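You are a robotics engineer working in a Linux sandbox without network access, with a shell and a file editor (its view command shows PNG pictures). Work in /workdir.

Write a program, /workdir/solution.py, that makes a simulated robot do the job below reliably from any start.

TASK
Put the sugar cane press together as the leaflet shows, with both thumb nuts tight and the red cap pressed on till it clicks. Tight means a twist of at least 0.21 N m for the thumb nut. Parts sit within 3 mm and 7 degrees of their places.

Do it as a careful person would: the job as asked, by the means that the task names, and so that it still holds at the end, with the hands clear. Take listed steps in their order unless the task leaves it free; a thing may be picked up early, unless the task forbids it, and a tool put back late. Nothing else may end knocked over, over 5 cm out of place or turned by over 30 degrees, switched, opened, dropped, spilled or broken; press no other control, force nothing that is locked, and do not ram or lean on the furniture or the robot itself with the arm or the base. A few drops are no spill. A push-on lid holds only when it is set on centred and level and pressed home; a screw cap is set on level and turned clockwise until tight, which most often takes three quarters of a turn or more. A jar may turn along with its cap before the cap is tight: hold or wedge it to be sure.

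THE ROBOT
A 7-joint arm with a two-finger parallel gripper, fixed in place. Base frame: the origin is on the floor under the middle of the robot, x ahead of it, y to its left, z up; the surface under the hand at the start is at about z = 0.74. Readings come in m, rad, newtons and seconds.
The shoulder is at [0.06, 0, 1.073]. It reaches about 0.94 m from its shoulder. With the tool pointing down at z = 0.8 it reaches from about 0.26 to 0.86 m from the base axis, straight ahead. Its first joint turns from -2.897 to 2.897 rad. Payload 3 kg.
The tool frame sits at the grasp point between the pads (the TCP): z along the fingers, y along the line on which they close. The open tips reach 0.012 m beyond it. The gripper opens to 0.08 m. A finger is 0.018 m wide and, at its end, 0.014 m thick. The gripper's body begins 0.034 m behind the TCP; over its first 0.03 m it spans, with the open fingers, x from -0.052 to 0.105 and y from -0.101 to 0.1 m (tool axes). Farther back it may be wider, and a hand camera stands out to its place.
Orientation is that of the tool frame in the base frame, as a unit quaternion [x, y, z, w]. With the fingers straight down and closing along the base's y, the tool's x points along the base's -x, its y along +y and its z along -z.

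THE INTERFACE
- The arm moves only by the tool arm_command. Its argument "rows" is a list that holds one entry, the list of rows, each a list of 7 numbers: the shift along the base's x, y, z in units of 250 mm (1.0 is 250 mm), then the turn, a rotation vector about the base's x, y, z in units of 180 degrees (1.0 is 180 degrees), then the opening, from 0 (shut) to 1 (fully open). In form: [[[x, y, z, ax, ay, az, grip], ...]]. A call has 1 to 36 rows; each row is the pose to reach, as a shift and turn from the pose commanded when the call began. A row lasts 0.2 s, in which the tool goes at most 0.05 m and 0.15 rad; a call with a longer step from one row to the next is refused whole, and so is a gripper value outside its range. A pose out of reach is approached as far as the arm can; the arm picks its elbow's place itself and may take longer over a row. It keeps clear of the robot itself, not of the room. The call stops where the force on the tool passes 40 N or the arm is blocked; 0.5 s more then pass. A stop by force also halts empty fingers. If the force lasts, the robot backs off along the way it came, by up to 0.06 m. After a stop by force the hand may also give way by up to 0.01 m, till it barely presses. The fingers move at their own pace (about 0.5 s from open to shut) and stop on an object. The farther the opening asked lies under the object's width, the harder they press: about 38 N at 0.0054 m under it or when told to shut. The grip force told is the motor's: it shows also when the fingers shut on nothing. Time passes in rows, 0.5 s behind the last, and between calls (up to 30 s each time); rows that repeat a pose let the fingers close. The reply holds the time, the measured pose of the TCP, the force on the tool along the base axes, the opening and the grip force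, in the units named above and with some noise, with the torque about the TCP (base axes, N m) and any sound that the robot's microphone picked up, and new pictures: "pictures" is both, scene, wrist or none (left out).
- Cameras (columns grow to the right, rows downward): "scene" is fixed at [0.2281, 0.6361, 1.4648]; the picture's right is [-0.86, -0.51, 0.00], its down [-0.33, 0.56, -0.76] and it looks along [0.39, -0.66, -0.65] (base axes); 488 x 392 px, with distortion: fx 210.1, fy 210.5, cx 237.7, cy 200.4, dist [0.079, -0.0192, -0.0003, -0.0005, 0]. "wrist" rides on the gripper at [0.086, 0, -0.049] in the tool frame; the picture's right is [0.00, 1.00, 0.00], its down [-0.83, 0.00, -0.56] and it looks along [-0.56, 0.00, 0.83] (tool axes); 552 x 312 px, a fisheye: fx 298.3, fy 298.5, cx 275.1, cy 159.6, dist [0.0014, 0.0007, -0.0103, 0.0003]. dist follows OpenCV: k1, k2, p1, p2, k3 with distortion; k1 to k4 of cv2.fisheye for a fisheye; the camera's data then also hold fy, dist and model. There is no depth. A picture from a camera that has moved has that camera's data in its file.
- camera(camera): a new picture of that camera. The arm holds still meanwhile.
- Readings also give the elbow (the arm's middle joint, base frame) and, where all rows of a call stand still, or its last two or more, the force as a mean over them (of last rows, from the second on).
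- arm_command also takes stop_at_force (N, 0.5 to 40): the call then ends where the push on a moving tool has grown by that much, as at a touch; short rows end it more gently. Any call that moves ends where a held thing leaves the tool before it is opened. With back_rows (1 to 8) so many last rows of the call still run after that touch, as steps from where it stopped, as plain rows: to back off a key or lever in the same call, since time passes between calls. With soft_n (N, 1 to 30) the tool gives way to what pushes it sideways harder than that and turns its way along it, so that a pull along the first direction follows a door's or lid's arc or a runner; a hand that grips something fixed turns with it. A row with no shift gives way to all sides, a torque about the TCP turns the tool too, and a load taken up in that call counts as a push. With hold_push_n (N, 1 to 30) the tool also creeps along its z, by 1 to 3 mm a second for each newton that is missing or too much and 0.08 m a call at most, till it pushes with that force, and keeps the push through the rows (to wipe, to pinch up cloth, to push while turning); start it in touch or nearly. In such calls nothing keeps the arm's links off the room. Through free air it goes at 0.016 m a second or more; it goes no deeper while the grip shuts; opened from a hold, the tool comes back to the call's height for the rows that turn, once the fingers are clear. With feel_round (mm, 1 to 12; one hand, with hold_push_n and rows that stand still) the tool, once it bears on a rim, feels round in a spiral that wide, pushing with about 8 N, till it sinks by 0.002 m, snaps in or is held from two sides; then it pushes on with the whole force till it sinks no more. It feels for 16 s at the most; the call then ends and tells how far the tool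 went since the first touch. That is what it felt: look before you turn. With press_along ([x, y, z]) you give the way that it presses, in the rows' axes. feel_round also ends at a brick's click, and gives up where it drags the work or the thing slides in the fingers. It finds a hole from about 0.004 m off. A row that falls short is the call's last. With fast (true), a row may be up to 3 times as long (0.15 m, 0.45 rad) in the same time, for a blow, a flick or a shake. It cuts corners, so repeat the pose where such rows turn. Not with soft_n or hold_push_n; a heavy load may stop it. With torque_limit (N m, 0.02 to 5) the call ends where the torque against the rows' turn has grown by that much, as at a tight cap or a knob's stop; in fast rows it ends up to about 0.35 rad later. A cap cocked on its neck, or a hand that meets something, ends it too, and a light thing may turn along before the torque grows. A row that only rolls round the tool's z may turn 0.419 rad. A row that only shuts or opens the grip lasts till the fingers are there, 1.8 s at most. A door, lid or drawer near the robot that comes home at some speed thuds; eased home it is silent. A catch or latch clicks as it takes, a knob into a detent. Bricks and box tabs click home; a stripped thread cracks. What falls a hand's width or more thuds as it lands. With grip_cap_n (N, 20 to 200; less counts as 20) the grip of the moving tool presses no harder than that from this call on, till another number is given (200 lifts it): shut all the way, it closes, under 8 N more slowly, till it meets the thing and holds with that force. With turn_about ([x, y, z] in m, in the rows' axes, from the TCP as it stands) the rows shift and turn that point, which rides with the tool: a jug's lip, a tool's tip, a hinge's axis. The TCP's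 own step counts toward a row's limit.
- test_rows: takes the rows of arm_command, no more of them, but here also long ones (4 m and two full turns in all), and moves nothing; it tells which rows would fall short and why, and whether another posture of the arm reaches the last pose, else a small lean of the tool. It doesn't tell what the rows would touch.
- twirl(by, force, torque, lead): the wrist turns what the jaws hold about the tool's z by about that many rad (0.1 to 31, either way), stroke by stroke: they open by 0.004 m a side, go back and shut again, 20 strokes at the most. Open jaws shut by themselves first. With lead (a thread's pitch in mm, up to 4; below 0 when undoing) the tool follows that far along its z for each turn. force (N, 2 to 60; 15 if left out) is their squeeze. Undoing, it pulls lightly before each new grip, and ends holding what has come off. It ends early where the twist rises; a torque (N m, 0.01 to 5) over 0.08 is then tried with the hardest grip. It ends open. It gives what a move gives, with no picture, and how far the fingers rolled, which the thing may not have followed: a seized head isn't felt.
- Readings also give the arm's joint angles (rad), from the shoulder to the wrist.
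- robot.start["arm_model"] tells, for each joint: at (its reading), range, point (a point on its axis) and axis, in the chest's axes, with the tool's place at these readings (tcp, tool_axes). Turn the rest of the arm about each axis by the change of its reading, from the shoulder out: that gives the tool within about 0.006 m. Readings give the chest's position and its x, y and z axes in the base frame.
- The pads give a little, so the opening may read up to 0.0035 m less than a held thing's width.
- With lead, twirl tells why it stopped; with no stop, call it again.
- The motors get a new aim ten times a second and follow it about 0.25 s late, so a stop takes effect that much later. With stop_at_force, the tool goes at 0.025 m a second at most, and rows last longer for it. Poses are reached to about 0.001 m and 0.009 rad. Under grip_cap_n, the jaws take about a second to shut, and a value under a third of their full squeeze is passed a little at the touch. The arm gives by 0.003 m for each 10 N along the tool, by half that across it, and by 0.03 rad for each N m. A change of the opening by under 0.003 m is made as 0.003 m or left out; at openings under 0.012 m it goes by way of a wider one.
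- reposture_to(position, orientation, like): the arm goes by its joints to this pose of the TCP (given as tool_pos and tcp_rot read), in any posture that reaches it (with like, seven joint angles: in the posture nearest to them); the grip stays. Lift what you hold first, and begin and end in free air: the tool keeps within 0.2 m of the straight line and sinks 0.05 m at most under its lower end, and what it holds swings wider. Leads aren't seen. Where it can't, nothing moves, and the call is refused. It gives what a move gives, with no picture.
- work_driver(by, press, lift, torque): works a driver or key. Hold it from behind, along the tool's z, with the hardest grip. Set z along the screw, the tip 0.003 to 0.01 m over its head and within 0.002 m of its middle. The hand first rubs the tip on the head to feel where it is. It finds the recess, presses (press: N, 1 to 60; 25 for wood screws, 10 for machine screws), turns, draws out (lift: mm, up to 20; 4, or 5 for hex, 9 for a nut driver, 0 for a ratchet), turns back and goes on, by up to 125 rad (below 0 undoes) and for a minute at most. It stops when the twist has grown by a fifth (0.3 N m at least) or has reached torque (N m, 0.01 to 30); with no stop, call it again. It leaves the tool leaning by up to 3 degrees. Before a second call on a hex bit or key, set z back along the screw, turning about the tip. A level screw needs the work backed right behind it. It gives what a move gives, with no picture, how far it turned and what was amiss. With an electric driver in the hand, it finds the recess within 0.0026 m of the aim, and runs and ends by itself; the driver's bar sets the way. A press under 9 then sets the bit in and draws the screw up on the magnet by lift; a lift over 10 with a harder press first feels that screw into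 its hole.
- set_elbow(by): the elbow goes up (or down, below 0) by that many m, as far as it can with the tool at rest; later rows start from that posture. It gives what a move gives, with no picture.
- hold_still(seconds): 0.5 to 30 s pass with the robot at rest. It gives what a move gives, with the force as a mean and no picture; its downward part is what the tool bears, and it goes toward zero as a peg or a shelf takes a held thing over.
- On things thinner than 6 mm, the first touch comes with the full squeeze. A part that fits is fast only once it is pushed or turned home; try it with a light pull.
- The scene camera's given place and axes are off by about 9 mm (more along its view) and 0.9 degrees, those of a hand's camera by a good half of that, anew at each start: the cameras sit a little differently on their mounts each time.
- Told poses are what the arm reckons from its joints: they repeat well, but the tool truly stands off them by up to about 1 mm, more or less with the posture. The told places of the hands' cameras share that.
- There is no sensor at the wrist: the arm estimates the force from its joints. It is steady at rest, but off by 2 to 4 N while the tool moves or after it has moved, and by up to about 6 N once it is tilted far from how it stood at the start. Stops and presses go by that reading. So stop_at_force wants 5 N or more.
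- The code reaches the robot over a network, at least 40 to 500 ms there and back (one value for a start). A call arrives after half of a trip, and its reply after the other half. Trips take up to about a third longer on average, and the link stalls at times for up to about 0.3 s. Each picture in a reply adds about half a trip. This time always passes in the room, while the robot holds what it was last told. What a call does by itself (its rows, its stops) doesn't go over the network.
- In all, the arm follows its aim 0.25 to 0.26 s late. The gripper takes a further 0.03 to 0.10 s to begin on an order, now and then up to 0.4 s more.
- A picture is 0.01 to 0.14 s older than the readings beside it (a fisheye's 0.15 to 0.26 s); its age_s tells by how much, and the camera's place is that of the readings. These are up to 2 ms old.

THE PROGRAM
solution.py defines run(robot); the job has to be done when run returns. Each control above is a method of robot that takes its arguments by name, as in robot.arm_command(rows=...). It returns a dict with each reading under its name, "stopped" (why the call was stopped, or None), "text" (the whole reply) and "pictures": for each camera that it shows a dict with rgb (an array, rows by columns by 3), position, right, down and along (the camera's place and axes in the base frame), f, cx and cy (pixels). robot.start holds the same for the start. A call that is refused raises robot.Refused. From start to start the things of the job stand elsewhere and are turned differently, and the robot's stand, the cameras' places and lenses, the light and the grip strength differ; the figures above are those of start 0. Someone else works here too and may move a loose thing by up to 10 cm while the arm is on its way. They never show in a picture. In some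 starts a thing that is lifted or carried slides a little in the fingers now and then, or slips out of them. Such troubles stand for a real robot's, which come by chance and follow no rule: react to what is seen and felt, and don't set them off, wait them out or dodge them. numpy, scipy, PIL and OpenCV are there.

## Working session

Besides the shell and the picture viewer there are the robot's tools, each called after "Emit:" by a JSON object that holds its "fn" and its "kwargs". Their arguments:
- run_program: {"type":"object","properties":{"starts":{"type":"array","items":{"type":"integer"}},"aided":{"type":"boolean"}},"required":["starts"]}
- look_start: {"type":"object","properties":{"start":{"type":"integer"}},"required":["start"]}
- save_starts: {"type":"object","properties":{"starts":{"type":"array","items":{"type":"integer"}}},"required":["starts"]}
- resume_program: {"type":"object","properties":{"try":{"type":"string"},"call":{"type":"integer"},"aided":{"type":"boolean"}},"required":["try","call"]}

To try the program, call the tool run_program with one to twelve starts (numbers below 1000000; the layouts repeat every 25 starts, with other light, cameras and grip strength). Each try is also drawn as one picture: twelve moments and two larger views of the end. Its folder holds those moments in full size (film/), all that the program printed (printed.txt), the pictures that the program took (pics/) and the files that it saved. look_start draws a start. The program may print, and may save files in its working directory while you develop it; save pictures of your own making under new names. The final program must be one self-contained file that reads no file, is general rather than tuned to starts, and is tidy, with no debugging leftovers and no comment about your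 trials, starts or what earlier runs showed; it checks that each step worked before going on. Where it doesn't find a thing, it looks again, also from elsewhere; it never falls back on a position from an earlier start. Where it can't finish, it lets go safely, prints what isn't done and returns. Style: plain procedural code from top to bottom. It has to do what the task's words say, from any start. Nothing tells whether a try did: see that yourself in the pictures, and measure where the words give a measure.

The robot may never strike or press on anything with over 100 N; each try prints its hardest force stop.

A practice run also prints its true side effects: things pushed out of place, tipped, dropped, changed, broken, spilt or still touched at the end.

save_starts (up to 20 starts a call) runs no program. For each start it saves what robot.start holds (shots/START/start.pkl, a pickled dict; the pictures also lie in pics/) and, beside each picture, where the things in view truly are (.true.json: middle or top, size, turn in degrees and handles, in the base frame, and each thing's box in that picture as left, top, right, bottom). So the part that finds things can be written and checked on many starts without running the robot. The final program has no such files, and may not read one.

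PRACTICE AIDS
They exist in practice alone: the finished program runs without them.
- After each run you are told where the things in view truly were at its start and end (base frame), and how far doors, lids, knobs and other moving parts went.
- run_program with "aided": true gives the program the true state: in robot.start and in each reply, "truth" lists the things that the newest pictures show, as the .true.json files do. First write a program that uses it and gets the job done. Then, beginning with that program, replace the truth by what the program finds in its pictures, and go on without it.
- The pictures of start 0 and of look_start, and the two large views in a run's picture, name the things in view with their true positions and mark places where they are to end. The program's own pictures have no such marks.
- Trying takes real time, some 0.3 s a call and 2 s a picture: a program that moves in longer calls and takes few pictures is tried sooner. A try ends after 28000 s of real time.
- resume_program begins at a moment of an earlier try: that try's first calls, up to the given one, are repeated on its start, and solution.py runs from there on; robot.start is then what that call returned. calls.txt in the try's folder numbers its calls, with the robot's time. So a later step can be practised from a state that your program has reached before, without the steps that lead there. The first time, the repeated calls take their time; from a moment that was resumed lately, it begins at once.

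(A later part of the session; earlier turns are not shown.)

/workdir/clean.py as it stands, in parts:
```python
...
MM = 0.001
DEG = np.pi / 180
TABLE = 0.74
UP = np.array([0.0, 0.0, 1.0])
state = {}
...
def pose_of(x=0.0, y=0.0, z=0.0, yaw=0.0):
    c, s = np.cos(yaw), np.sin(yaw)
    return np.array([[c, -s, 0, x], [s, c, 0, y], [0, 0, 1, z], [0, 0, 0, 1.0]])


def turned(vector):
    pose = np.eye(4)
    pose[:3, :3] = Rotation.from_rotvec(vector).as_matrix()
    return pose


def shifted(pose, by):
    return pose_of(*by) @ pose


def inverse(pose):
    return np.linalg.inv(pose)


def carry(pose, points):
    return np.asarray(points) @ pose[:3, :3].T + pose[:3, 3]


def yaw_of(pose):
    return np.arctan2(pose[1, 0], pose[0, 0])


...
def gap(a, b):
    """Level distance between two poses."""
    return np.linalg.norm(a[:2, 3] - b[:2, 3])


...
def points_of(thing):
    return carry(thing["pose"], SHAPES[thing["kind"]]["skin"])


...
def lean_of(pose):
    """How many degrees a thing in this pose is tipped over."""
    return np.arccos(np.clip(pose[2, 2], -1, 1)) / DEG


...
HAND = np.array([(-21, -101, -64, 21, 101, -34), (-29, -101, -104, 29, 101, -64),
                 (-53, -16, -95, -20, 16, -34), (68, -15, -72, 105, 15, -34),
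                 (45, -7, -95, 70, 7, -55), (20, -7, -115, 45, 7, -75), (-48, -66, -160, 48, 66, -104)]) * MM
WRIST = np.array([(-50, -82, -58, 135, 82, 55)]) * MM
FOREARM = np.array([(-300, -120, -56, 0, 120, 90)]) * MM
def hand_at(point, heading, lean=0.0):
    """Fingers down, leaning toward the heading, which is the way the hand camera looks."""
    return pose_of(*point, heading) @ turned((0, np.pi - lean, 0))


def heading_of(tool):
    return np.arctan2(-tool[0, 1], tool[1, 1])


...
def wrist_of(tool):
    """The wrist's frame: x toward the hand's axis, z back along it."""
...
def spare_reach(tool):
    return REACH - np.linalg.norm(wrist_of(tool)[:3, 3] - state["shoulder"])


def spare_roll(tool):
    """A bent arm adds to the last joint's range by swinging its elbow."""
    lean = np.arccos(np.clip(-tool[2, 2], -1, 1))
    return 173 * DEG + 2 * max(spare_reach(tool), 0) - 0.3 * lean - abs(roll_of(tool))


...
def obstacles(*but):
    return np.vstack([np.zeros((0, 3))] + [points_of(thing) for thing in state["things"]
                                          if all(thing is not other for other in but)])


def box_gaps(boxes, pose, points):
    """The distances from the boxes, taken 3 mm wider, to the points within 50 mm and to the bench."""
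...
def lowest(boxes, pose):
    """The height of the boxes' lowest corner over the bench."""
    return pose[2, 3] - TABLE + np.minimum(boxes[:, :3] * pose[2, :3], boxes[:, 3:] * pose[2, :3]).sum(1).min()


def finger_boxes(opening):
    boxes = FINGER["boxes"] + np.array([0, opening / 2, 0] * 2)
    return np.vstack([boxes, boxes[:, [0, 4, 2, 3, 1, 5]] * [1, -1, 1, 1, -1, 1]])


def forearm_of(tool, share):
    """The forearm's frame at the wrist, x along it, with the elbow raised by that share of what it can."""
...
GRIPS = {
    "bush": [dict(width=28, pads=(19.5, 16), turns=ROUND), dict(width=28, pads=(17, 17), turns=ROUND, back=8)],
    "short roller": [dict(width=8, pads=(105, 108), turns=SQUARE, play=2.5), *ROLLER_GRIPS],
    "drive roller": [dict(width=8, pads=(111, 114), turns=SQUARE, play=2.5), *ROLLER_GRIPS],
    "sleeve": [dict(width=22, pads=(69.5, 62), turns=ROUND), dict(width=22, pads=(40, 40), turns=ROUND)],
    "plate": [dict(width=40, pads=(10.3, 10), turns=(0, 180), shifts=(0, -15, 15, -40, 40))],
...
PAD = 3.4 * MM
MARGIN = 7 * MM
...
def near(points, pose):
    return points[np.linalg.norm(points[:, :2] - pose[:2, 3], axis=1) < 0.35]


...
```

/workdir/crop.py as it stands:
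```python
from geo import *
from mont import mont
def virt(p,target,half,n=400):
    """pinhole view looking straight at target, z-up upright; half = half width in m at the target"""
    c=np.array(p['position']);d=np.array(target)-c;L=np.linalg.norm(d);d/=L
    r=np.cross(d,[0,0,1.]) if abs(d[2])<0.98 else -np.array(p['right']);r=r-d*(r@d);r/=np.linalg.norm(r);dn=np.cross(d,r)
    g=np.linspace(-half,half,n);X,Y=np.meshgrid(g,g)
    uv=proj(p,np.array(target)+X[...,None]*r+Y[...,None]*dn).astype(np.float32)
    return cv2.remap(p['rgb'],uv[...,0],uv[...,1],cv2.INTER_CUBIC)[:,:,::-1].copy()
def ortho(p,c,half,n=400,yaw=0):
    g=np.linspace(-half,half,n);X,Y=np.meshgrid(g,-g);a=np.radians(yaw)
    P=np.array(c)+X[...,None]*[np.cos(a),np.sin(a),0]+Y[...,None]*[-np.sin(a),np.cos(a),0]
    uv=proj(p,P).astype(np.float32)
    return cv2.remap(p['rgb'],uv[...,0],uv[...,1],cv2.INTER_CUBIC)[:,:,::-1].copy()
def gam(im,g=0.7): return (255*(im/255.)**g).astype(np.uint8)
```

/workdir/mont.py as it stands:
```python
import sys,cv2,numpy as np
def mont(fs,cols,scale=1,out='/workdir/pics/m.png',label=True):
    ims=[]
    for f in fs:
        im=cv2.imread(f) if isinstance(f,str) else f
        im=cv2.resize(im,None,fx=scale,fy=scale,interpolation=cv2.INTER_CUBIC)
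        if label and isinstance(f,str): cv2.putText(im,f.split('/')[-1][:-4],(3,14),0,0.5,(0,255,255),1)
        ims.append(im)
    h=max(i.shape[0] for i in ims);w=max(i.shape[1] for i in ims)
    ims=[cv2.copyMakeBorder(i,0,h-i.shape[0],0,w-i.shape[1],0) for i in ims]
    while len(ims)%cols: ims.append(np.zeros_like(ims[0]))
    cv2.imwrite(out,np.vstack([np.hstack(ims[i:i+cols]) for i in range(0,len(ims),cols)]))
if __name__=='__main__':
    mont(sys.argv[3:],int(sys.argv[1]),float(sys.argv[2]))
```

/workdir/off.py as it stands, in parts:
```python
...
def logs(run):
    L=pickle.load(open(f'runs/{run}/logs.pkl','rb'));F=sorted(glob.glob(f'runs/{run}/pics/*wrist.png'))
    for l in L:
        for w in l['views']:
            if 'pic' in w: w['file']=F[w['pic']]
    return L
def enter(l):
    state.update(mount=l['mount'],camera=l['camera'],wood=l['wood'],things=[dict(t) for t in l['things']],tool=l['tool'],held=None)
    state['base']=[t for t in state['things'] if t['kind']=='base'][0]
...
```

```bash
cd /workdir && cat src/d_find.py src/f_survey.py; cat off.py
```

```text
# ---------------------------------------------------------------- finding things by colour
# Colours are logarithms relative to the bench's wood: red over green, green over blue, brightness.

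COLOURS = {
    "wood": ((-0.09, 0.09), (-0.13, 0.15), (-9, 9)),
    "green": ((-0.9, -0.38), (-0.27, 0.05), (-9, 0.3)),
    "red": ((0.45, 9), (-9, 0.1), (-9, 9)),
    "brass": ((-0.17, 0.12), (0.22, 9), (-9, 9)),
    "brown": ((0.1, 0.5), (-0.02, 9), (-9, 9)),
    "pink": ((-0.04, 9), (-9, -0.11), (-9, 9)),
    "grey": ((-0.38, -0.08), (-9, -0.15), (-1.0, 9)),
    "black": ((-0.36, 0.2), (-9, 0.15), (-9, -0.7)),
    "dark": ((-9, 9), (-9, 9), (-9, -0.6)),
    "steel": ((-0.38, -0.08), (-9, -0.15), (-9, 9)),
}
CELL = 2.5 * MM


def disc(inner, outer, x=0.0):
    grid = np.mgrid[-outer:outer + 0.1, -outer:outer + 0.1].reshape(2, -1).T
    radius = np.linalg.norm(grid, axis=1)
    return grid[(radius >= inner) & (radius <= outer)] + (x, 0)


def patch(half_x, half_y, x=0.0, y=0.0):
    return np.mgrid[-half_x:half_x + 0.1:1.5, -half_y:half_y + 0.1:1.5].reshape(2, -1).T + (x, y)


def border(half_x, half_y, x=0.0):
    return np.vstack([frame(half_x + d, half_y + d, 0, 1.5)[:, :2] for d in (0, 2, 4, 6)]) + (x, 0)


def roller_looks(band):
    standing = [("rusty", z, disc(0, 18), disc(28, 36), 1.5) for z in (24, 47, 70)]
    lying = [("rusty", 24, patch(20, 17), np.vstack([patch(20, 3, 0, y) for y in (-32, 32)]))]
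    lying += [(band, 36, patch(2, 14, x), patch(2, 14, 0.65 * x), 3) for x in (-27, 27)]
    leaning = [("rusty", 28, disc(0, 24), disc(38, 46), 1.2)]
    return [([STANDING], (1, 1), standing), ([LYING], (180, 7.5), lying), ([20, 30, 40, 50, 60, 70, 80, 90, 105], (1, 1), leaning)]


STANDING, LYING, OVERTURNED = 0, 90, 180
# How each kind may look: the tilts that it may rest at, the turns to try (span and step in degrees), and its marks.
# A mark: colour, height, where it shows, where it does not, and a gain for faint marks.
LOOKS = {
    "base": [([STANDING], (360, 3), [("green", 24, border(95, 50), border(112, 67), 1.3),
                                     ("green", 20, patch(12, 8, 0, -76), patch(12, 8, 0, 76), 1.5)])],
    "leaflet": [([STANDING], (360, 3), [("grey", 3, patch(205, 12, 0, -74), patch(205, 8, 0, -102))]
                 + [("wood", 0, patch(12, 12, x, -84), None, 1.3) for x in (-232, 232)])],
    "holder": [([STANDING], (180, 3), [("wood", 26, np.vstack([disc(10, 30, x) for x in (-40, 40)]), None)]
                + [("dark", 26, disc(0, 4, x), disc(10, 14, x), 1.5) for x in (-40, 40)])],
    "drive roller": roller_looks("red"),
    "short roller": roller_looks("steel"),
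    "plate": [([STANDING], (180, 5), [("green", 10, patch(94, 17), border(103, 26))])],
    "crank": [([STANDING], (360, 6), [("green", 8, np.vstack([disc(5, 11), patch(26, 6, 38)]), border(50, 18, 34), 1.3),
                                      ("brown", 40, disc(0, 7, 85), disc(18, 24, 85), 1.3)])],
    "gear": [([STANDING], (1, 1), [("steel", 12, disc(7, 21), disc(32, 40)), ("steel", 12, disc(17, 21), None)])],
    "sleeve": [([STANDING], (1, 1), [("grey", 72, disc(6, 10), disc(14, 19), 1.3)]),
               ([LYING, 72, 108], (180, 10), [("grey", 15, patch(32, 6), patch(32, 4, 0, y)) for y in (-21, 21)]
                + [("grey", 15, patch(32, 6), patch(4, 6, x)) for x in (-48, 48)])],
    "bush": [([STANDING, 61, LYING], (1, 1), [("brass", 17, disc(6, 12), disc(19, 27))])],
    "nut": [([STANDING, 43, LYING], (1, 1), [("black", 12, disc(0, 12), disc(20, 27))])],
    "cap": [([STANDING, LYING], (1, 1), [("red", 11, disc(0, 9), disc(16, 22))])],
}


def learn_wood(views, base):
    around = carry(base, frame(135, 100, 0)[:, :3] * MM)
    colours = [sample(view["rgb"], project(view, around)[None])[0] for view in views]
    state["wood"] = np.median(np.vstack(colours), axis=0)


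def colour_maps(view):
    """How much each pixel is of each colour; 'clear' is 0 where the fingers show."""
    if "colours" not in view:
        red, green, blue = np.moveaxis(np.log((view["rgb"] + 4) / (state["wood"] + 4)), -1, 0)
        clear = np.zeros(red.shape, np.float32)
        clear[2:-2, 2:-2] = 1
        corners = np.vstack([frame(13, 16, z, 8)[:, :3] + (0, y, 0) for z, y in ((14, 13), (-20, 15))]) * MM
        for _, finger in view["fingers"]:
            cv2.fillConvexPoly(clear, cv2.convexHull(project(view, carry(finger, corners)).astype(np.int32)), 0)
        view["colours"] = {"clear": clear}
        for name, limits in COLOURS.items():
            depth = np.min([np.minimum(value - low, high - value)
                            for value, (low, high) in zip((red - green, green - blue, green), limits)], axis=0)
            view["colours"][name] = (np.clip(0.5 + depth / 0.08, 0, 1) * clear).astype(np.float32)
        view["colours"]["rusty"] = np.minimum(sum(view["colours"][name] for name in ("brown", "red", "pink")), 1)
    return view["colours"]


def slice_at(area, z, colour):
    """A colour on the level z millimetres over the bench, as a mean over the area's pictures."""
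    if (z, colour) not in area["slices"]:
        coarse = cv2.resize(area["grid"], None, fx=0.2, fy=0.2)
        points = np.dstack([coarse, np.full(coarse.shape[:2], TABLE + z * MM)])
        total = seen = 0
        for view in area["views"]:
            pixels = cv2.resize(project(view, points).astype(np.float32), area["grid"].shape[1::-1])
            total = total + sample(colour_maps(view)[colour], pixels)
            seen = seen + sample(colour_maps(view)["clear"], pixels)
        area["slices"][z, colour] = total / np.maximum(seen, 0.5)
    return area["slices"][z, colour]


def area_of(views, centre, half):
    steps = CELL * np.arange(-5 * (half // (5 * CELL)), 5 * (half // (5 * CELL)))
    area = {"views": views, "slices": {}, "grid": np.dstack(np.meshgrid(centre[0] + steps, centre[1] + steps))}
    wood = cv2.findNonZero(cv2.erode((slice_at(area, 0, "wood") > 0.6).astype(np.uint8), np.ones((7, 7))))
    area["on bench"] = np.zeros(area["grid"].shape[:2], np.float32)
    if wood is not None:
        cv2.fillConvexPoly(area["on bench"], cv2.convexHull(wood), 1)
    return area


def stencil(shows, lacks, yaw):
    groups = [(shows, 1.0)] + ([] if lacks is None else [(lacks, -1.0)])
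    reach = int(max(np.linalg.norm(points, axis=1).max() for points, _ in groups) * MM / CELL) + 2
    kernel = np.zeros((2 * reach + 1, 2 * reach + 1), np.float32)
    for points, sign in groups:
        cells = np.rint(points @ pose_of(yaw=yaw)[:2, :2].T * MM / CELL).astype(int) + reach
        np.add.at(kernel, (cells[:, 1], cells[:, 0]), sign / len(points))
    return kernel


def candidates(area, turns, marks):
    """The places in the area that show the marks, best first, as (score, pose)."""
    best = np.full(area["grid"].shape[:2], -1.0, np.float32)
    turn = np.zeros_like(best)
    for yaw in np.arange(0, *turns) * DEG:
        scores = np.minimum([cv2.filter2D(slice_at(area, z, colour), -1, stencil(shows, lacks, yaw)) * (gain[0] if gain else 1)
                             for colour, z, shows, lacks, *gain in marks], 1)
        score = np.sqrt(np.maximum(scores.min(0), 0) * np.maximum(scores.mean(0), 0))
        turn[score > best] = yaw
        best = np.maximum(best, score)
    best *= area["on bench"] * (np.abs(np.linalg.norm(area["grid"], axis=2) - 0.72) < 0.43)
    while best.max() > 0.15:
        row, column = np.unravel_index(best.argmax(), best.shape)
        yield float(best[row, column]), pose_of(*area["grid"][row, column], TABLE, turn[row, column])
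        cv2.circle(best, (int(column), int(row)), int(0.025 / CELL), -1, -1)


# ---------------------------------------------------------------- telling things by their edges

TURNED = ("bush", "sleeve", "nut", "cap")
LONG = ("short roller", "drive roller", "sleeve")
CLEAR, SURE, THERE = 0.58, 0.42, 0.27


def neighbours(thing):
    return [other for other in state["things"]
            if other is not thing and other is not state["held"] and gap(other["pose"], thing["pose"]) < 0.35]


def forms_of(things):
    return [(SHAPES[thing["kind"]], thing["pose"]) for thing in things]


def views_of(point, views, count):
    """The nearest pictures that show the point."""
    shown = [view for view in views if within(view, project(view, point), 15)
             and sample(colour_maps(view)["clear"], project(view, point)[None, None])[0, 0] > 0.5]
    return sorted(shown, key=lambda view: distance_to(view, point))[:count]


def fit_resting(thing, views, reaches, others, turning=True):
    """Fits a thing's place and turn on its support, and the tilt of a long one that lies or leans."""
    kind, level = thing["kind"], points_of(thing)[:, 2].min()
    spin = 0.2 * (turning and (kind not in TURNED or tipped(thing)))
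    tip = 0.1 * (turning and kind in LONG and 0.01 < abs(thing["pose"][2, 2]) < 0.98 and len(views) > 1)
    pivot = inverse(thing["pose"]) @ pose_of(*middle_of(thing), azimuth(thing["pose"][:2, 2]))
    thing["pose"], thing["agree"] = fit(SHAPES[kind], thing["pose"], views, (10 * MM, 10 * MM, 20 * MM * tip, 0, tip, spin),
                                        reaches, forms_of(others), pivot)
    thing["pose"] = shifted(thing["pose"], UP * (level - points_of(thing)[:, 2].min()))
    return thing


def fit_best(thing, views, reaches, others):
    """The same, from each pose that is easily mistaken for the thing's: slid along its length or end for end."""
    kind, level = thing["kind"], points_of(thing)[:, 2].min()
    swaps = kind in ("bush", "nut", "cap", "gear") and not tipped(thing) or kind != "sleeve" and abs(thing["pose"][2, 2]) < 0.3
    slides = (0, -7 * MM, 7 * MM) if tipped(thing) or kind in ("plate", "crank") else (0,)
    spins = (0, 30 * DEG, 60 * DEG) if tipped(thing) and "roller" in kind else (0,)
    trials = []
    for end, slide, spin in product([thing["pose"], end_for_end(thing)][:1 + swaps], slides, spins):
        trial = {**thing, "pose": end @ (pose_of(z=slide, yaw=spin) if tipped(thing) else pose_of(x=slide))}
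        trial["pose"] = shifted(trial["pose"], UP * (level - points_of(trial)[:, 2].min()))
        fit_resting(trial, views, reaches, others)
        evidence = (votes(SHAPES[kind], trial["pose"], views, forms_of(others)) - 0.3).sum()
        trials.append({**trial, "pose": trial["pose"] @ pose_of(yaw=-spin), "evidence": evidence * (1 + 0.15 * upright(trial))})
    return max(trials, key=lambda trial: trial["evidence"])


def clashes(thing, others):
    points = points_of(thing)
    return any(inside(other, points, 1.5 * MM).mean() > 0.05 for other in others)


def levels_at(place, others):
    """The heights of the broad tops that a thing at the place may rest on."""
    tops = {other["pose"][2, 3] + solid[5] for other in others if other["kind"] in ("base", "holder", "plate")
            for solid in SHAPES[other["kind"]]["solids"] if min(solid[2:4]) > 0.015
            and (np.abs(carry(inverse(other["pose"]), place[:3, 3])[:2] - solid[:2]) < solid[2:4]).all()}
    return sorted(tops) or [TABLE]


def fallen_rollers(poses, views):
    """Of the poses, each a little shifted, the few in which a roller covers its colours best."""
    body = np.vstack([ring(21, z)[::4, :3] for z in (25, 47, 69)]) * MM
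    shifts = np.array(list(product(range(-12, 13, 3), range(-12, 13, 3), [0]))) * MM
    spindle = np.outer([3, 10, 84, 92, 100, 108], UP) * MM
    trials = []
    for pose in poses:
        rust, steel = [np.mean([sample(colour_maps(view)[colour], project(view, carry(pose, points) + shifts[:, None]))
                                for view in views], axis=(0, 2)) for colour, points in (("rusty", body), ("steel", spindle))]
        cover = rust * (0.75 + 0.25 * steel)
        trials.append((cover.max(), shifted(pose, shifts[cover.argmax()])))
    return [pose for cover, pose in sorted(trials, key=lambda trial: -trial[0])[:6] if cover > 0.55]


def recognise(kind, tilts, place, any_turn, views, others):
    """The thing of this kind, resting at about the place, that the pictures bear out best; or None."""
    found = []
    for group in ({STANDING} & set(tilts), {LYING} & set(tilts), set(tilts) - {STANDING, LYING}):
        poses = [resting(kind, tilt, pose_of(*place[:2, 3], level, yaw_of(place) + turn * DEG))
                 for level, tilt in product(levels_at(place, others), group)
                 for turn in (range(0, 360, 12 if "roller" in kind else 20) if any_turn and tilt
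                              else (-9, 0, 9) if tilt or kind == "gear" else [0])]
        if "roller" in kind and any_turn and any(group):
            poses = fallen_rollers(poses, views)
        trials = [{"kind": kind, "pose": pose} for pose in poses]
        trials = [fit_resting(trial, views, (6, 4, 2.5), others) for trial in trials if not clashes(trial, others)]
        found += [fit_best(trial, views, (2.5, 1.5, 1.5), others) for trial in sorted(trials, key=lambda trial: -trial["agree"])[:2]]
        if any(trial["agree"] > CLEAR for trial in found):
            break
    return max(found, key=lambda trial: trial["evidence"], default=None)


def redness(roller, views):
    """How much redder a roller's bands show than its body."""
    tints = [0.0]
    for view, (z, sign) in product(views, ((20, 1), (74, 1), (35, -1), (59, -1))):
        points = ring(22.2, z)[:, :3] * MM
        facing = ((carry(inverse(roller["pose"]), view["camera"][:3, 3]) - points) * points)[:, :2].sum(1) > 0
        pixels = project(view, carry(roller["pose"], points[facing]))
        if facing.any() and within(view, pixels).all():
            red, green, _ = sample(view["rgb"] + 4, pixels[None])[0].T
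            tints.append(sign * (np.log(red / green).mean() - np.log(state["wood"][0] / state["wood"][1]) - 0.2))
    return np.mean(tints)


def sightings(area, kind, wanted):
    """What in the area may be things of the kind, each with a score for its colours and edges."""
    found = []
    for tilts, turns, marks in LOOKS[kind]:
        tries = 3 + 2 * wanted
        for score, place in islice(candidates(area, turns, marks), 4 * tries):
            if not tries or sum(thing["score"] > CLEAR for thing in found) >= wanted:
                break
            views = views_of(place[:3, 3] + UP * marks[0][1] * MM, area["views"], 6 if kind == "leaflet" else 4)
            others = [] if kind == "base" else neighbours({"pose": place})
            thing = views and recognise(kind, tilts, place, turns[0] == 1, views, others)
            tries -= bool(thing)
            if thing and ("roller" not in kind or (redness(thing, views) > 0) == (kind == "drive roller")):
                found.append({**thing, "score": thing["agree"] * score ** 0.3})
    return sorted(found, key=lambda thing: -thing["score"])


def find_square(thing, views, others):
    """Turns a standing roller, or a gear by whole teeth, so that its square agrees with the pictures."""
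    step, slack = (30, 0) if thing["kind"] == "gear" else (15, 0.15)
    trials = [fit(SQUARES[thing["kind"]], thing["pose"] @ pose_of(yaw=turn * DEG), views,
                  (0.5 * MM, 0.5 * MM, 0, 0, 0, slack), (2.5, 1.5, 1.2), forms_of(others)) for turn in range(-30, 60, step)]
    pose = max(trials, key=lambda trial: trial[1])[0]
    thing["pose"] = thing["pose"] @ pose_of(yaw=wrap(yaw_of(pose) - yaw_of(thing["pose"]), np.pi / 2))


# ---------------------------------------------------------------- the survey

COUNTS = {"leaflet": 1, "holder": 1, "drive roller": 1, "short roller": 1, "plate": 1, "crank": 1,
          "gear": 2, "sleeve": 2, "bush": 2, "nut": 2, "cap": 1}
IN_SEAT = (0.5 * MM, 0.5 * MM, 0.5 * MM, 0.005, 0.005, 0.03)


def look_from(angle, radius, z, lean):
    state["grip"] = 0 if state["held"] else OPEN
    move(*sweep(state["tool"], hand_at((radius * np.cos(angle), radius * np.sin(angle), z), angle, lean * DEG)))
    return look()


def look_over(middle, angles=(-44, -22, 0, 22, 44)):
    """Pictures of the near, the middle and the far bench, at angles round the given direction."""
    rings = [(0.48, 1.08, -26), (0.68, 1.08, -20), (0.68, 1.1, 5)]
    return [look_from(middle + angle * DEG, *ring) for k, angle in enumerate(angles) for ring in rings[::(-1) ** k]]


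def look_round(base):
    """Four close pictures of the base, each with the hand turned another way."""
    views = []
    for turn, z, back, side in ((180, 0.2, 0, 0), (90, 0.25, 0.03, 0.08), (0, 0.19, 0.02, -0.04), (-90, 0.21, 0.04, 0.05)):
        heading = azimuth(base[:2, 3]) + turn * DEG
        move(*sweep(state["tool"], hand_at(carry(pose_of(*base[:2, 3], TABLE, heading), (-back, side, z)), heading)))
        views.append(look())
    return views


def look_about(point, distance):
    """Three pictures of a place from different sides."""
    point = np.r_[point[:2], TABLE + 0.02]
    turns = (-45, 0, 45) if np.hypot(*point[:2]) > 0.78 else (-70, 30, 130)
    return [look_at(point, azimuth(point) + turn * DEG, distance) for turn in turns]


def first_survey():
    """Finds the base, calibrates the camera on it, and takes stock of the bench."""
    for lean, angle in product((-26, -12, -20), (0, -35, 35, 70, -70)):
        score, base, _ = spot_base(look_from(angle * DEG, 0.5, 1.1, lean))
        if score < 0.6:
            continue
        views = look_round(base)
        views += look_over(azimuth(base[:2, 3]))
        base = calibrate(views[::-1])
        if base is not None:
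            break
    else:
        raise Trouble("the base is not in sight")
    views = [mounted(view, state["mount"]) for view in views]
    learn_wood(views[:4], base)
    state["base"] = {"kind": "base", "pose": base, "seat": np.eye(4)}
    state["things"] = [state["base"]]
    area = area_of(views, base[:2, 3], 0.64)
    bare = (slice_at(area, 0, "wood") > 0.3).astype(np.uint8)
    state["bench"] = area["grid"][::8, ::8], cv2.distanceTransform(bare, cv2.DIST_L2, 3)[::8, ::8] * CELL
    look_again(take_stock(area))


def missing(kind):
    return COUNTS[kind] - sum(thing["kind"] == kind for thing in state["things"])


def forget(thing):
    state["things"] = [other for other in state["things"] if other is not thing]


def lost(thing, how):
    """The trouble with a part that has to be found anew."""
    if "seat" not in thing:
        forget(thing)
    return Trouble(f"the {thing['kind']} {how}", middle_of(thing))


def take_stock(area, sure=SURE):
    """Adds the missing things that the area shows; returns the doubtful sightings of those still missing."""
    doubts = []
    for kind in filter(missing, COUNTS):
        for thing in sightings(area, kind, missing(kind)):
            if missing(kind) and not clashes(thing, neighbours(thing)):
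                (state["things"] if thing["score"] > sure else doubts).append(thing)
    return [thing for thing in doubts if missing(thing["kind"])]


def in_place(thing, views, sure=THERE):
    """Whether the pictures show a fitted part in its seat, or too little of it to tell."""
    form, others = SHAPES[thing["kind"]], forms_of(neighbours(thing))
    seen = sum(len(match_edges(view, form, thing["pose"], 1.5, others)[0]) for view in views)
    sure = max(sure, 0.5 * (thing["kind"] == "bush"))
    return seen < 50 * len(views) or fit(form, thing["pose"], views, IN_SEAT, (2.5, 1.5), others)[1] > sure


def review(views, centre, half, sure=SURE):
    """Forgets what is no longer in its place in the pictures, and takes stock there."""
    area = area_of(views, centre, half)
    if len(views_of(middle_of(state["base"]), views, 4)) > 1 and not measure_base(views):
        find_base(area)
    for thing in state["things"][:0:-1]:
        shown = views_of(middle_of(thing), views, 4)
        if len(shown) < 2:
            continue
        if "seat" in thing:
            if not in_place(thing, shown):
                forget(thing)
        elif fit_resting({**thing}, shown, (3, 2, 1.5), neighbours(thing))["agree"] < THERE:
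            forget(thing)
        elif thing["kind"] != "leaflet":
            fit_resting(thing, shown, (3, 2, 1.5), neighbours(thing))
    return take_stock(area, sure)


def search(point):
    doubts = review(look_about(point, 0.3), point, 0.22, 0.8 * SURE)
    for thing in neighbours({"pose": pose_of(*point[:2])}):
        thing["sought"] = True
    return doubts


def look_again(doubts, angles=(-66, -50, -33, -11, 11, 33, 50, 66)):
    """While things are missing: closer looks at doubtful sightings, and the whole bench from new places."""
    for last_round in (False, True):
        doubts = sorted(doubts, key=lambda thing: -thing["score"])
        for k, thing in enumerate(doubts[:5]):
            if missing(thing["kind"]) and all(gap(thing["pose"], other["pose"]) > 0.08 for other in doubts[:k]):
                search(middle_of(thing))
        if last_round or not any(map(missing, COUNTS)):
            return
        base = state["base"]["pose"]
        doubts = review(look_over(azimuth(base[:2, 3]), angles), base[:2, 3], 0.75)


def place_base(pose):
    for thing in state["things"]:
        if "seat" in thing:
            thing["pose"] = pose @ thing["seat"]


def measure_base(views):
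    """Follows small shifts of the base; tells whether the pictures show it there."""
    base = state["base"]
    others = forms_of(other for other in state["things"] if other is not base)
    pose, agree = fit(SHAPES["base"], base["pose"], views_of(middle_of(base), views, 4) or views,
                      (0.7 * MM, 0.7 * MM, 0, 0, 0, 0.005), others=others)
    if agree > SURE:
        place_base(pose)
    return agree > THERE


def find_base(area):
    found = sightings(area, "base", 1)
    if found and found[0]["agree"] > THERE:
        place_base(found[0]["pose"])
import sys,time,pickle,json,glob
import clean as s
from clean import *
from mont import mont
from crop import gam
np.set_printoptions(suppress=True,precision=2,linewidth=160)
CAMT=np.eye(4);CAMT[:3]=np.array([[0,1,0],[-0.8269,0,-0.5623],[-0.5623,0,0.8269],[0.086,0,-0.049]]).T
CAMT[:3,:3]=Rotation.from_matrix(CAMT[:3,:3]).as_matrix()
state.update(camera=CAMT,mount=np.zeros(6),shoulder=np.array([.06,0,1.073]),held=None,things=[],grip=.08,width=.08)
def mkview(p,width=0.08): return view_from(p,camera_told(p)@inverse(CAMT),width)
NAME={'cane press base':'base','brass bush':'bush','spacer sleeve':'sleeve','gear wheel':'gear','top plate':'plate','thumb nut':'nut','spindle cap':'cap','roller holder':'holder','cane press leaflet':'leaflet'}
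def tpose(t):
    k=NAME.get(t['name'],t['name']);y=t['yaw']*DEG;P=pose_of(*t['centre'][:2],TABLE,y)
    if k=='base': P=P@pose_of(y=.014)
    if k=='crank': P=P@pose_of(-.041)
    if t['tilt']: k='lying '+k
    return k,P
def truth(s): return json.load(open(f'/workdir/shots/{s%25}/pics/000_scene.true.json'))['things']
def logs(run):
    L=pickle.load(open(f'runs/{run}/logs.pkl','rb'));F=sorted(glob.glob(f'runs/{run}/pics/*wrist.png'))
    for l in L:
        for w in l['views']:
            if 'pic' in w: w['file']=F[w['pic']]
    return L
def enter(l):
    state.update(mount=l['mount'],camera=l['camera'],wood=l['wood'],things=[dict(t) for t in l['things']],tool=l['tool'],held=None)
    state['base']=[t for t in state['things'] if t['kind']=='base'][0]
def vw(w):
    w=dict(w)
    if 'file' in w: w['rgb']=cv2.GaussianBlur(cv2.imread(w['file'])[:,:,::-1].astype(np.float32),(0,0),.7)
    w['rgb']=w['rgb'].astype(np.float32);w['fingers']=[(FINGER,w['tool']@pose_of(yaw=t)@pose_of(y=w['width']/2)) for t in(0,np.pi)]
    return w if 'back' in w else mounted(w,state['mount'])
def draw(v,items,scale=3,half=None,others=(),at=None):
    im=cv2.resize(gam(np.clip(v['rgb'],0,255).astype(np.uint8))[:,:,::-1],None,fx=scale,fy=scale,interpolation=cv2.INTER_CUBIC);allp=[]
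    for form,pose in items:
        e=edges_seen(form,pose,v['camera'][:3,3],[*v['fingers'],*others]);u=project(v,carry(pose,e[:,:3]));allp.append(u)
        for q in u: cv2.circle(im,tuple(np.round((q+.5)*scale-.5).astype(int)),0,(0,255,255),1)
    if half:
        u=np.vstack(allp) if at is None else project(v,at)[None];c=(u.min(0)+u.max(0))/2*scale if len(u) else np.array([0.,0]);im=cv2.getRectSubPix(im,(2*half,2*half),tuple(map(float,c)))
    return im
```

```bash
cd /workdir && cat dbg.py; cat > t21.py <<'E'
from off import *
run,n=sys.argv[1],int(sys.argv[2])
L=logs(run);l=[x for x in L if x['n']==n][0];enter(l);state['bench']=L[0]['bench']
t=min((t for t in state['things'] if t['kind']==l['kind']),key=lambda t:gap(t['pose'],l['pose']))
print(t['pose'],lean_of(t['pose']))
for o in state['things']:
    print(o['kind'],o['pose'][:3,3]*1000,round(yaw_of(o['pose'])/DEG), round(np.linalg.norm(points_of(o)[:,:2]-t['pose'][:2,3],axis=1).min()*1000))
pose,own=t['pose'],points_of(t);others=near(obstacles(t),pose)
for grip in GRIPS[t['kind']]:
  width=grip['width']*MM
  for lean in (-40,-25,-10,0,10,25,40):
    row=[]
    for turn in range(0,360,30):
        across=pose@pose_of(yaw=turn*DEG)
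        point=carry(pose,(0,0,grip['pads'][1]*MM))
        tool=hand_at(point,heading_of(across),lean*DEG)@pose_of(z=-PAD-grip.get('back',0)*MM)
        low=TABLE+lowest(finger_boxes(width),tool)-own[:,2].min()
        tool=shifted(tool,UP*max(0,1.3*MM-low))
        g=[box_gaps(finger_boxes(width+2*MARGIN),tool,others).min()]+[box_gaps(b,p,np.vstack([others,own])).min() for b,p in ((HAND,tool),(WRIST,wrist_of(tool)),(FOREARM,forearm_of(tool,.6)))]
        why='R' if spare_reach(tool)<0 else 'r' if spare_roll(tool)<0 else 'L' if lowest(HAND,tool)<2*MM else 'fHWF'[int(np.argmin(g))] if min(g)<.9*MM else '.'
        row.append(f"{round(heading_of(tool)/DEG):4d}{why}{spare_reach(tool)*1000:4.0f}")
    print(lean,' '.join(row))
E
cat src/[a-z]_*.py > clean.py; python3 t21.py 033_start108 88
```

```text
# ================= debug
import pickle, time, functools, traceback
np.set_printoptions(suppress=True, precision=1)
BASEKEYS = ('stopped','text','t','tool_pos','tcp_rot','contact_force','torque','gripper_width','grasp_force','joint angles','elbow','chest position','chest axes','pictures','truth','mean force',"joints allow a turn about the tool's z of", "arm_model", "fingers rolled", "strokes", "stops so far")
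T0 = time.time()
D = dict(n=0, pic=0, logs=[], t=0)
def lite(t): return {k: (v.copy() if hasattr(v, "copy") else v) for k, v in t.items() if k != "views"}
def log(tag, thing, views=(), txt="", pose=None):
    D["n"] += 1; pose = thing["pose"] if pose is None else pose
    print(D["n"], round(D["t"]), tag, thing["kind"], txt)
    D["logs"].append(dict(n=D["n"], tag=tag, txt=txt, t=D["t"], tool=state["tool"], kind=thing["kind"], pose=pose.copy(), mount=state["mount"].copy(), thing=lite(thing),
        things=[lite(t) for t in state["things"]], camera=state["camera"], wood=state.get("wood"), views=[{k: v for k, v in w.items() if k not in ("colours", "fingers", "rgb")} for w in views]))
def wrapped(fn):
    def deco(g):
        globals()[fn.__name__] = lambda *a, **k: g(fn, *a, **k)
    return deco
def mm(v): return np.round(np.array(v) * 1000, 1)
def where(t): return f"{mm(middle_of(t) - (0, 0, TABLE))} up {t['pose'][2,2]:.2f} yaw {yaw_of(t['pose'])/DEG:.0f}"
@wrapped(note)
def _(f, reply):
    D["t"] = reply.get("t", 0); D["reply"] = reply
    if reply.get("pictures"): D["pic"] += 1
    for k, v in reply.items():
        if k not in BASEKEYS and not k.startswith("stopped"): print("  *", round(D["t"]), k, v)
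    st = reply.get("stopped")
    if st and "as much as was asked" not in st: print("  * stop", round(D["t"]), st[:90], mm(np.array(reply["tool_pos"]) - (0, 0, TABLE)))
    q = reply["joint angles"]
    if max(abs(q[2]), abs(q[4])) > 1.3 and D["t"] > D.get("qt", 0) + 10: D["qt"] = D["t"]; print("  * joints", np.round(q, 1))
    if "fingers rolled" in reply: print("  twirl", reply["fingers rolled"])
    return f(reply)
@wrapped(look)
def _(f):
    v = f(); v["pic"] = D["pic"] - 1; v["width"] = state["width"]; D["view"] = v; return v
@wrapped(take_stock)
def _(f, area, *a):
    old = list(state["things"]); t0 = time.process_time(); r = f(area, *a)
    if "bench" not in D: D["bench"] = state["bench"]
    log("stock", state["base"], area["views"], f"cpu {time.process_time()-t0:.0f} missing {[k for k in COUNTS if missing(k)]} " + "; ".join(f"{t['kind']} {t['agree']:.2f}" + (" " + where(t) if len(old) > 1 or not upright(t) else "") for t in state["things"] if not any(t is o for o in old))
        + (" DOUBT " + "; ".join(f"{t['kind']} {t['agree']:.2f} {t['score']:.2f} {where(t)}" for t in r[:4]) if r else ""))
    return r
@wrapped(forget)
def _(f, t): print("  forget", t["kind"], where(t), f"w {state['width']*1000:.1f}"); f(t)
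@wrapped(fit_resting)
def _(f, t, *a, **k):
    r = f(t, *a, **k); D["prev"] = D.get("ag2"); D["ag2"] = r["agree"]; D["last"] = r; return r
@wrapped(agreement)
def _(f, *a):
    D["ag"] = r = f(*a); return r
@wrapped(refine)
def _(f, t, views):
    p = t["pose"]; r = f(t, views); q = D["last"]
    log("located", q, views, f"{D['prev']:.2f}/{q['agree']:.2f} d {mm((q['pose']-p)[:2,3])} {turn_between(p,q['pose'])[2]/DEG:.0f}" + ("" if upright(q) else f" up {q['pose'][2,2]:.1f}")); return r
@wrapped(measure_grip)
def _(f, t, hand, view):
    f(t, hand, view); log("gripped", t, [view], f"w {state['width']*1000:.1f} lean {tilt_of(state['tool'])[1]/DEG:.0f} {t['agree']:.2f} F {D['reply']['grasp_force']:.0f} at {mm(t['in hand'][:3,3])}", view["tool"] @ t["in hand"])
@wrapped(fit_in_hand)
def _(f, *a):
    r = f(*a); D.setdefault("fits", []).append(r); return r
@wrapped(measure_held)
def _(f, view):
    t = state["held"]; o = t["seen"]; D["fits"] = []; f(view); d, ag = max(D["fits"], key=lambda r: r[1]); pv = t["pivot"]
    log("held", t, [view], f"{ag:.2f} d {mm(((d-o)@pv)[:3,3])} rot {turn_between(o,d)/DEG} {'SLID' if t['seen'] is not o else ''} {'WIDE' if len(D['fits'])>1 else ''}", view["tool"] @ d)
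@wrapped(fit)
def _(f, *a, **k):
    r = f(*a, **k); D["fit"] = r; return r
@wrapped(measure_base)
def _(f, views):
    p = state["base"]["pose"]; r = f(views); q, ag = D["fit"]
    log("base", state["base"], views, f"{ag:.2f} d {mm((q-p)[:2,3])} {turn_between(p,q)[2]/DEG:.2f}", q); return r
@wrapped(in_place)
def _(f, t, views, *a):
    D["fit"] = None; r = f(t, views, *a); D.setdefault("ip", []).append(f"{t['kind'][:4]} {D['fit'][1]:.2f}" if D["fit"] else f"{t['kind'][:4]} -")
    if not r: log("absent", t, views, D["ip"][-1])
    return r
@wrapped(check_press)
def _(f, t):
    D["ip"] = []
    try: f(t)
    finally: log("check", t, [D["view"]], " ".join(D["ip"]))
@wrapped(find_square)
def _(f, t, views, others):
    p = t["pose"]; f(t, views, others)
    if "seat" in t: log("square", t, views, f"{turn_between(p, t['pose'])[2]/DEG:.1f}")
@wrapped(lower)
def _(f, t, *a):
    a0 = inverse(state["base"]["pose"]) @ state["tool"] @ t["in hand"]; r = f(t, *a); P = state["tool"] @ t["in hand"]
    log("down", t, [], f"{r} from {mm(a0[:3,3])} to {mm((inverse(state['base']['pose']) @ P)[:3,3])} lean {tilt_of(state['tool'])[1]/DEG:.0f}", P); return r
@wrapped(set_down)
def _(f, t, place):
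    f(t, place); log("set down", t, [], where(t) + f" tilt {np.arccos(min(1,place[2,2]))/DEG:.0f} lean {tilt_of(state['tool'])[1]/DEG:.0f}")
_run = run
def run(robot):
    try: (globals().get("experiment") or _run)(robot)
    except Exception: print(traceback.format_exc()[-1500:]); print("CRASH")
    print("END", round(D["t"]), "cpu", round(time.process_time()))
    if D["logs"]: D["logs"][0]["bench"] = D.get("bench")
    print("real", round(time.time() - T0))
    pickle.dump(D["logs"], open("logs.pkl", "wb")); print("\n" * 1500)
[[-1.    0.    0.    0.83]
 [ 0.    1.    0.    0.22]
 [-0.    0.   -1.    0.76]
 [ 0.    0.    0.    1.  ]] 180.0
base [650.71 186.02 740.  ] 13 74
leaflet [966.51 235.07 740.  ] -88 52
holder [800.06 445.28 740.  ] 90 151
drive roller [674.13 191.31 762.  ] -62 132
short roller [627.3  180.74 762.  ] -77 180
plate [650.71 186.02 842.  ] -167 81
crank [857.2 -98.7 740. ] 87 227
gear [563.09   9.72 740.  ] 3 309
gear [763.86 -85.41 740.  ] -18 284
sleeve [728.75 203.63 770.  ] 23 87
sleeve [572.68 168.41 770.  ] -37 247
bush [674.13 191.31 757.  ] -57 140
bush [627.3  180.74 757.  ] 43 188
cap [ 818.83 -161.77  740.  ] 0 371
nut [572.68 168.41 854.  ] 53 244
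nut [825.7  219.53 755.  ] 180 3
-40    0R-148  -30R-111  -60R -50  -90H  15 -120r  64 -150H  84 -180H  84  150H  62  120H  11   90R -55   60R-115   30R-149
-25    0R -91  -30R -67  -60R -28  -90H  15 -120r  49 -150H  66 -180H  65  150H  47  120H  12   90R -31   60R -69   30R -91
-10    0R -35  -30R -25  -60R -10  -90H   8 -120r  22 -150W  30 -180W  30  150H  22  120H   7   90R -11   60R -26   30R -35
0    0R  -0  -30R  -0  -60R  -0  -90R  -0 -120R  -0 -150R  -0 -180R  -0  150R  -0  120R  -0   90R  -0   60R  -0   30R  -0
10    0H  30  -30H  22  -60H   7  -90R -11 -120R -26 -150R -35 -180R -35  150R -25  120R -10   90H   8   60H  22   30W  30
25    0H  65  -30H  47  -60H  12  -90R -31 -120R -69 -150R -91 -180R -91  150R -67  120R -28   90H  15   60H  49   30H  66
40    0L  84  -30L  62  -60L  11  -90R -55 -120R-115 -150R-149 -180R-148  150R-111  120R -50   90L  15   60L  64   30L  84
-40    0R-151  -30R-114  -60R -52  -90H  16 -120r  66 -150H  87 -180H  86  150H  64  120H  12   90R -56   60R-117   30R-152
-25    0R -93  -30R -69  -60R -29  -90H  15 -120r  50 -150H  68 -180H  67  150H  48  120H  13   90R -32   60R -71   30R -93
-10    0R -35  -30R -26  -60R -10  -90H   8 -120r  23 -150W  31 -180W  31  150H  22  120H   7   90R -11   60R -27   30R -36
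0    0R  -0  -30R  -0  -60R  -0  -90R  -0 -120R  -0 -150R  -0 -180R  -0  150R  -0  120R  -0   90R  -0   60R  -0   30R  -0
10    0H  31  -30H  22  -60H   7  -90R -11 -120R -27 -150R -36 -180R -35  150R -26  120R -10   90H   8   60H  23   30W  31
25    0H  67  -30H  48  -60H  13  -90R -32 -120R -71 -150R -93 -180R -93  150R -69  120R -29   90H  15   60H  50   30H  68
40    0L  86  -30L  64  -60L  12  -90R -56 -120R-117 -150R-152 -180R-151  150R-114  120R -52   90L  16   60L  66   30L  87
```

```bash
cd /workdir && cat > t22.py <<'E'
from off import *
run,n=sys.argv[1],int(sys.argv[2])
L=logs(run);l=[x for x in L if x['n']==n][0];enter(l);state['bench']=L[0]['bench']
t=min((t for t in state['things'] if t['kind']==l['kind']),key=lambda t:gap(t['pose'],l['pose']))
pose,own=t['pose'],points_of(t);others=near(obstacles(t),pose)
def sg(boxes,pose,points):
    local=carry(inverse(pose),points)[:,None]
    o=np.maximum(boxes[:,:3]-local,local-boxes[:,3:])
    return (np.linalg.norm(np.maximum(o,0),axis=2)+np.minimum(o.max(2),0)).min()
R=[]
others=others[np.linalg.norm(others[:,:2]-pose[:2,3],axis=1)<.2]
for lean in range(-30,31,5):
  for side in (-10,0,10):
    for h in range(0,360,10):
        tool=hand_at((*pose[:2,3],TABLE+.010),h*DEG,lean*DEG)@turned((side*DEG,0,0))@pose_of(z=-PAD-.003)
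        if spare_reach(tool)<-.003 or spare_roll(tool)<0: continue
        R.append((min(sg(HAND,tool,others),sg(WRIST,wrist_of(tool),others),lowest(HAND,tool)),lean,side,h,spare_reach(tool)))
for r in sorted(R)[::-1][:15]: print(round(r[0]*1000,1),r[1:4],round(r[4]*1000))
E
python3 t22.py 033_start108 88; grep -n -E 'stop|Setback|forget|stock' runs/033_start108/printed.txt | cut -c1-220 | head -30; ls runs/033_start108/ runs/033_start108/film
```

```text
12.0 (0, 0, 340) 0
11.9 (5, 10, 350) -1
11.8 (-10, -10, 330) -1
10.5 (0, 0, 40) 0
8.8 (-5, -10, 340) 5
8.7 (0, 0, 30) 0
8.7 (0, 0, 330) 0
8.3 (-5, 10, 50) 4
7.9 (-10, -10, 320) 7
7.7 (5, -10, 30) 7
6.5 (0, 0, 350) 0
6.4 (0, 0, 320) 0
5.0 (10, 10, 340) 5
5.0 (0, 0, 140) 0
4.8 (-10, -10, 160) 5
1:1 99 stock base cpu 52 missing [] leaflet 0.75; holder 0.77; drive roller 0.67; short roller 0.59; plate 0.80; crank 0.65; gear 0.84; gear 0.71; sleeve 0.72; sleeve 0.62; bush 0.83; bush 0.73; nut 0.80; nut 0.77; cap 0
71:  forget nut [684.2 -14.4   8.8] up 1.00 yaw 0 w 79.9
72:Setback: the nut is not where it was
74:72 452 stock base cpu 0 missing [] nut 0.68 [684.3 -14.4   8.8] up 1.00 yaw 0
85:  * stop 658 the twist at the wrist rose to the torque asked for [572.5 168.9 135.7]
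88:  * stop 684 the twist at the wrist rose to the torque asked for [572.5 168.2 133.8]
94:  forget nut [825.8 121.    8.8] up 1.00 yaw 0 w 79.9
95:Setback: the nut is not where it was
96:83 711 stock base cpu 0 missing [] nut 0.60 [851.5 165.4   8.8] up 1.00 yaw 0
100:  * stop 730 stopped in row 5: the held thing left the tool; the commanded pose is now the measured one [849.8 164.4 119. ]
101:Setback: a move fell short (stopped in row 5: the held thing left the tool; the commanded pose is now the measured one)
102:  forget nut [850.8 165.5   8.8] up 1.00 yaw 0 w 0.0
103:87 744 stock base cpu 0 missing [] nut 0.75 [826.1 219.2   6.2] up -1.00 yaw 180
105:Setback: there is no way to take the nut
106:89 775 stock base cpu 0 missing [] 
108:Setback: there is no way to take the nut
109:91 801 stock base cpu 0 missing [] 
111:Setback: there is no way to take the nut
112:93 830 stock base cpu 0 missing [] 
114:Setback: there is no way to take the nut
runs/033_start108/:
calls.txt
film
film.png
logs.pkl
pics
printed.txt
solution.py

runs/033_start108/film:
00_0s.png
01_29s.png
02_57s.png
03_91s.png
04_149s.png
05_191s.png
06_238s.png
07_300s.png
08_375s.png
09_552s.png
10_707s.png
11_852s.png
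```

```bash
cd /workdir && cat st.py | head -30; python3 st.py 033 2>&1 | head -60; grep -h Setback runs/033_*/printed.txt | cut -c1-90 | sort | uniq -c | sort -rn
```

```text
import sys,re,glob,collections
C=collections.defaultdict(list);Lc=collections.defaultdict(list);G=collections.defaultdict(list)
for d in sys.argv[1:]:
    for ln in open(f'runs/{d}/printed.txt'):
        m=re.match(r'(\d+) \d+ check (.*)',ln)
        if m:
            for k,v in re.findall(r'([a-z]{3,4}) (\d\.\d\d)',ln): C[k].append((float(v),d[4:],m[1]))
        m=re.match(r'(\d+) \d+ located ([a-z ]+) \d\.\d\d/(\d\.\d\d)',ln)
        if m: Lc[m[2]].append((float(m[3]),d[4:],m[1]))
        m=re.match(r'(\d+) \d+ gripped ([a-z ]+) w .* (\d\.\d\d) F',ln)
        if m: G[m[2]].append((float(m[3]),d[4:],m[1]))
for n,T in (('check',C),('located',Lc),('gripped',G)):
    print(n)
    for k,v in T.items(): v.sort();print('  ',k,len(v),'med',v[len(v)//2][0],' '.join(f'{a}:{b[5:]}#{c}' for a,b,c in v[:7]))
Traceback (most recent call last):
  File "/workdir/st.py", line 4, in <module>
    for ln in open(f'runs/{d}/printed.txt'):
              ~~~~^^^^^^^^^^^^^^^^^^^^^^^^^
FileNotFoundError: [Errno 2] No such file or directory: 'runs/033/printed.txt'
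      6 Setback: the bush does not sit in the fingers as planned
      4 Setback: there is no way to take the nut
      3 Setback: the nut is not where it was
      2 Setback: a move fell short (stopped in row 7: the held thing left the tool; the commanded 
      2 Setback: a move fell short (stopped in row 6: the held thing left the tool; the commanded 
      1 Setback: the bush is not where it was
      1 Setback: a move fell short (stopped in row 8: the held thing left the tool; the commanded 
      1 Setback: a move fell short (stopped in row 5: the held thing left the tool; the commanded 
      1 Setback: a move fell short (stopped in row 4: the held thing left the tool; the commanded 
      1 Setback: a move fell short (stopped in row 3: the held thing left the tool; the commanded 
```

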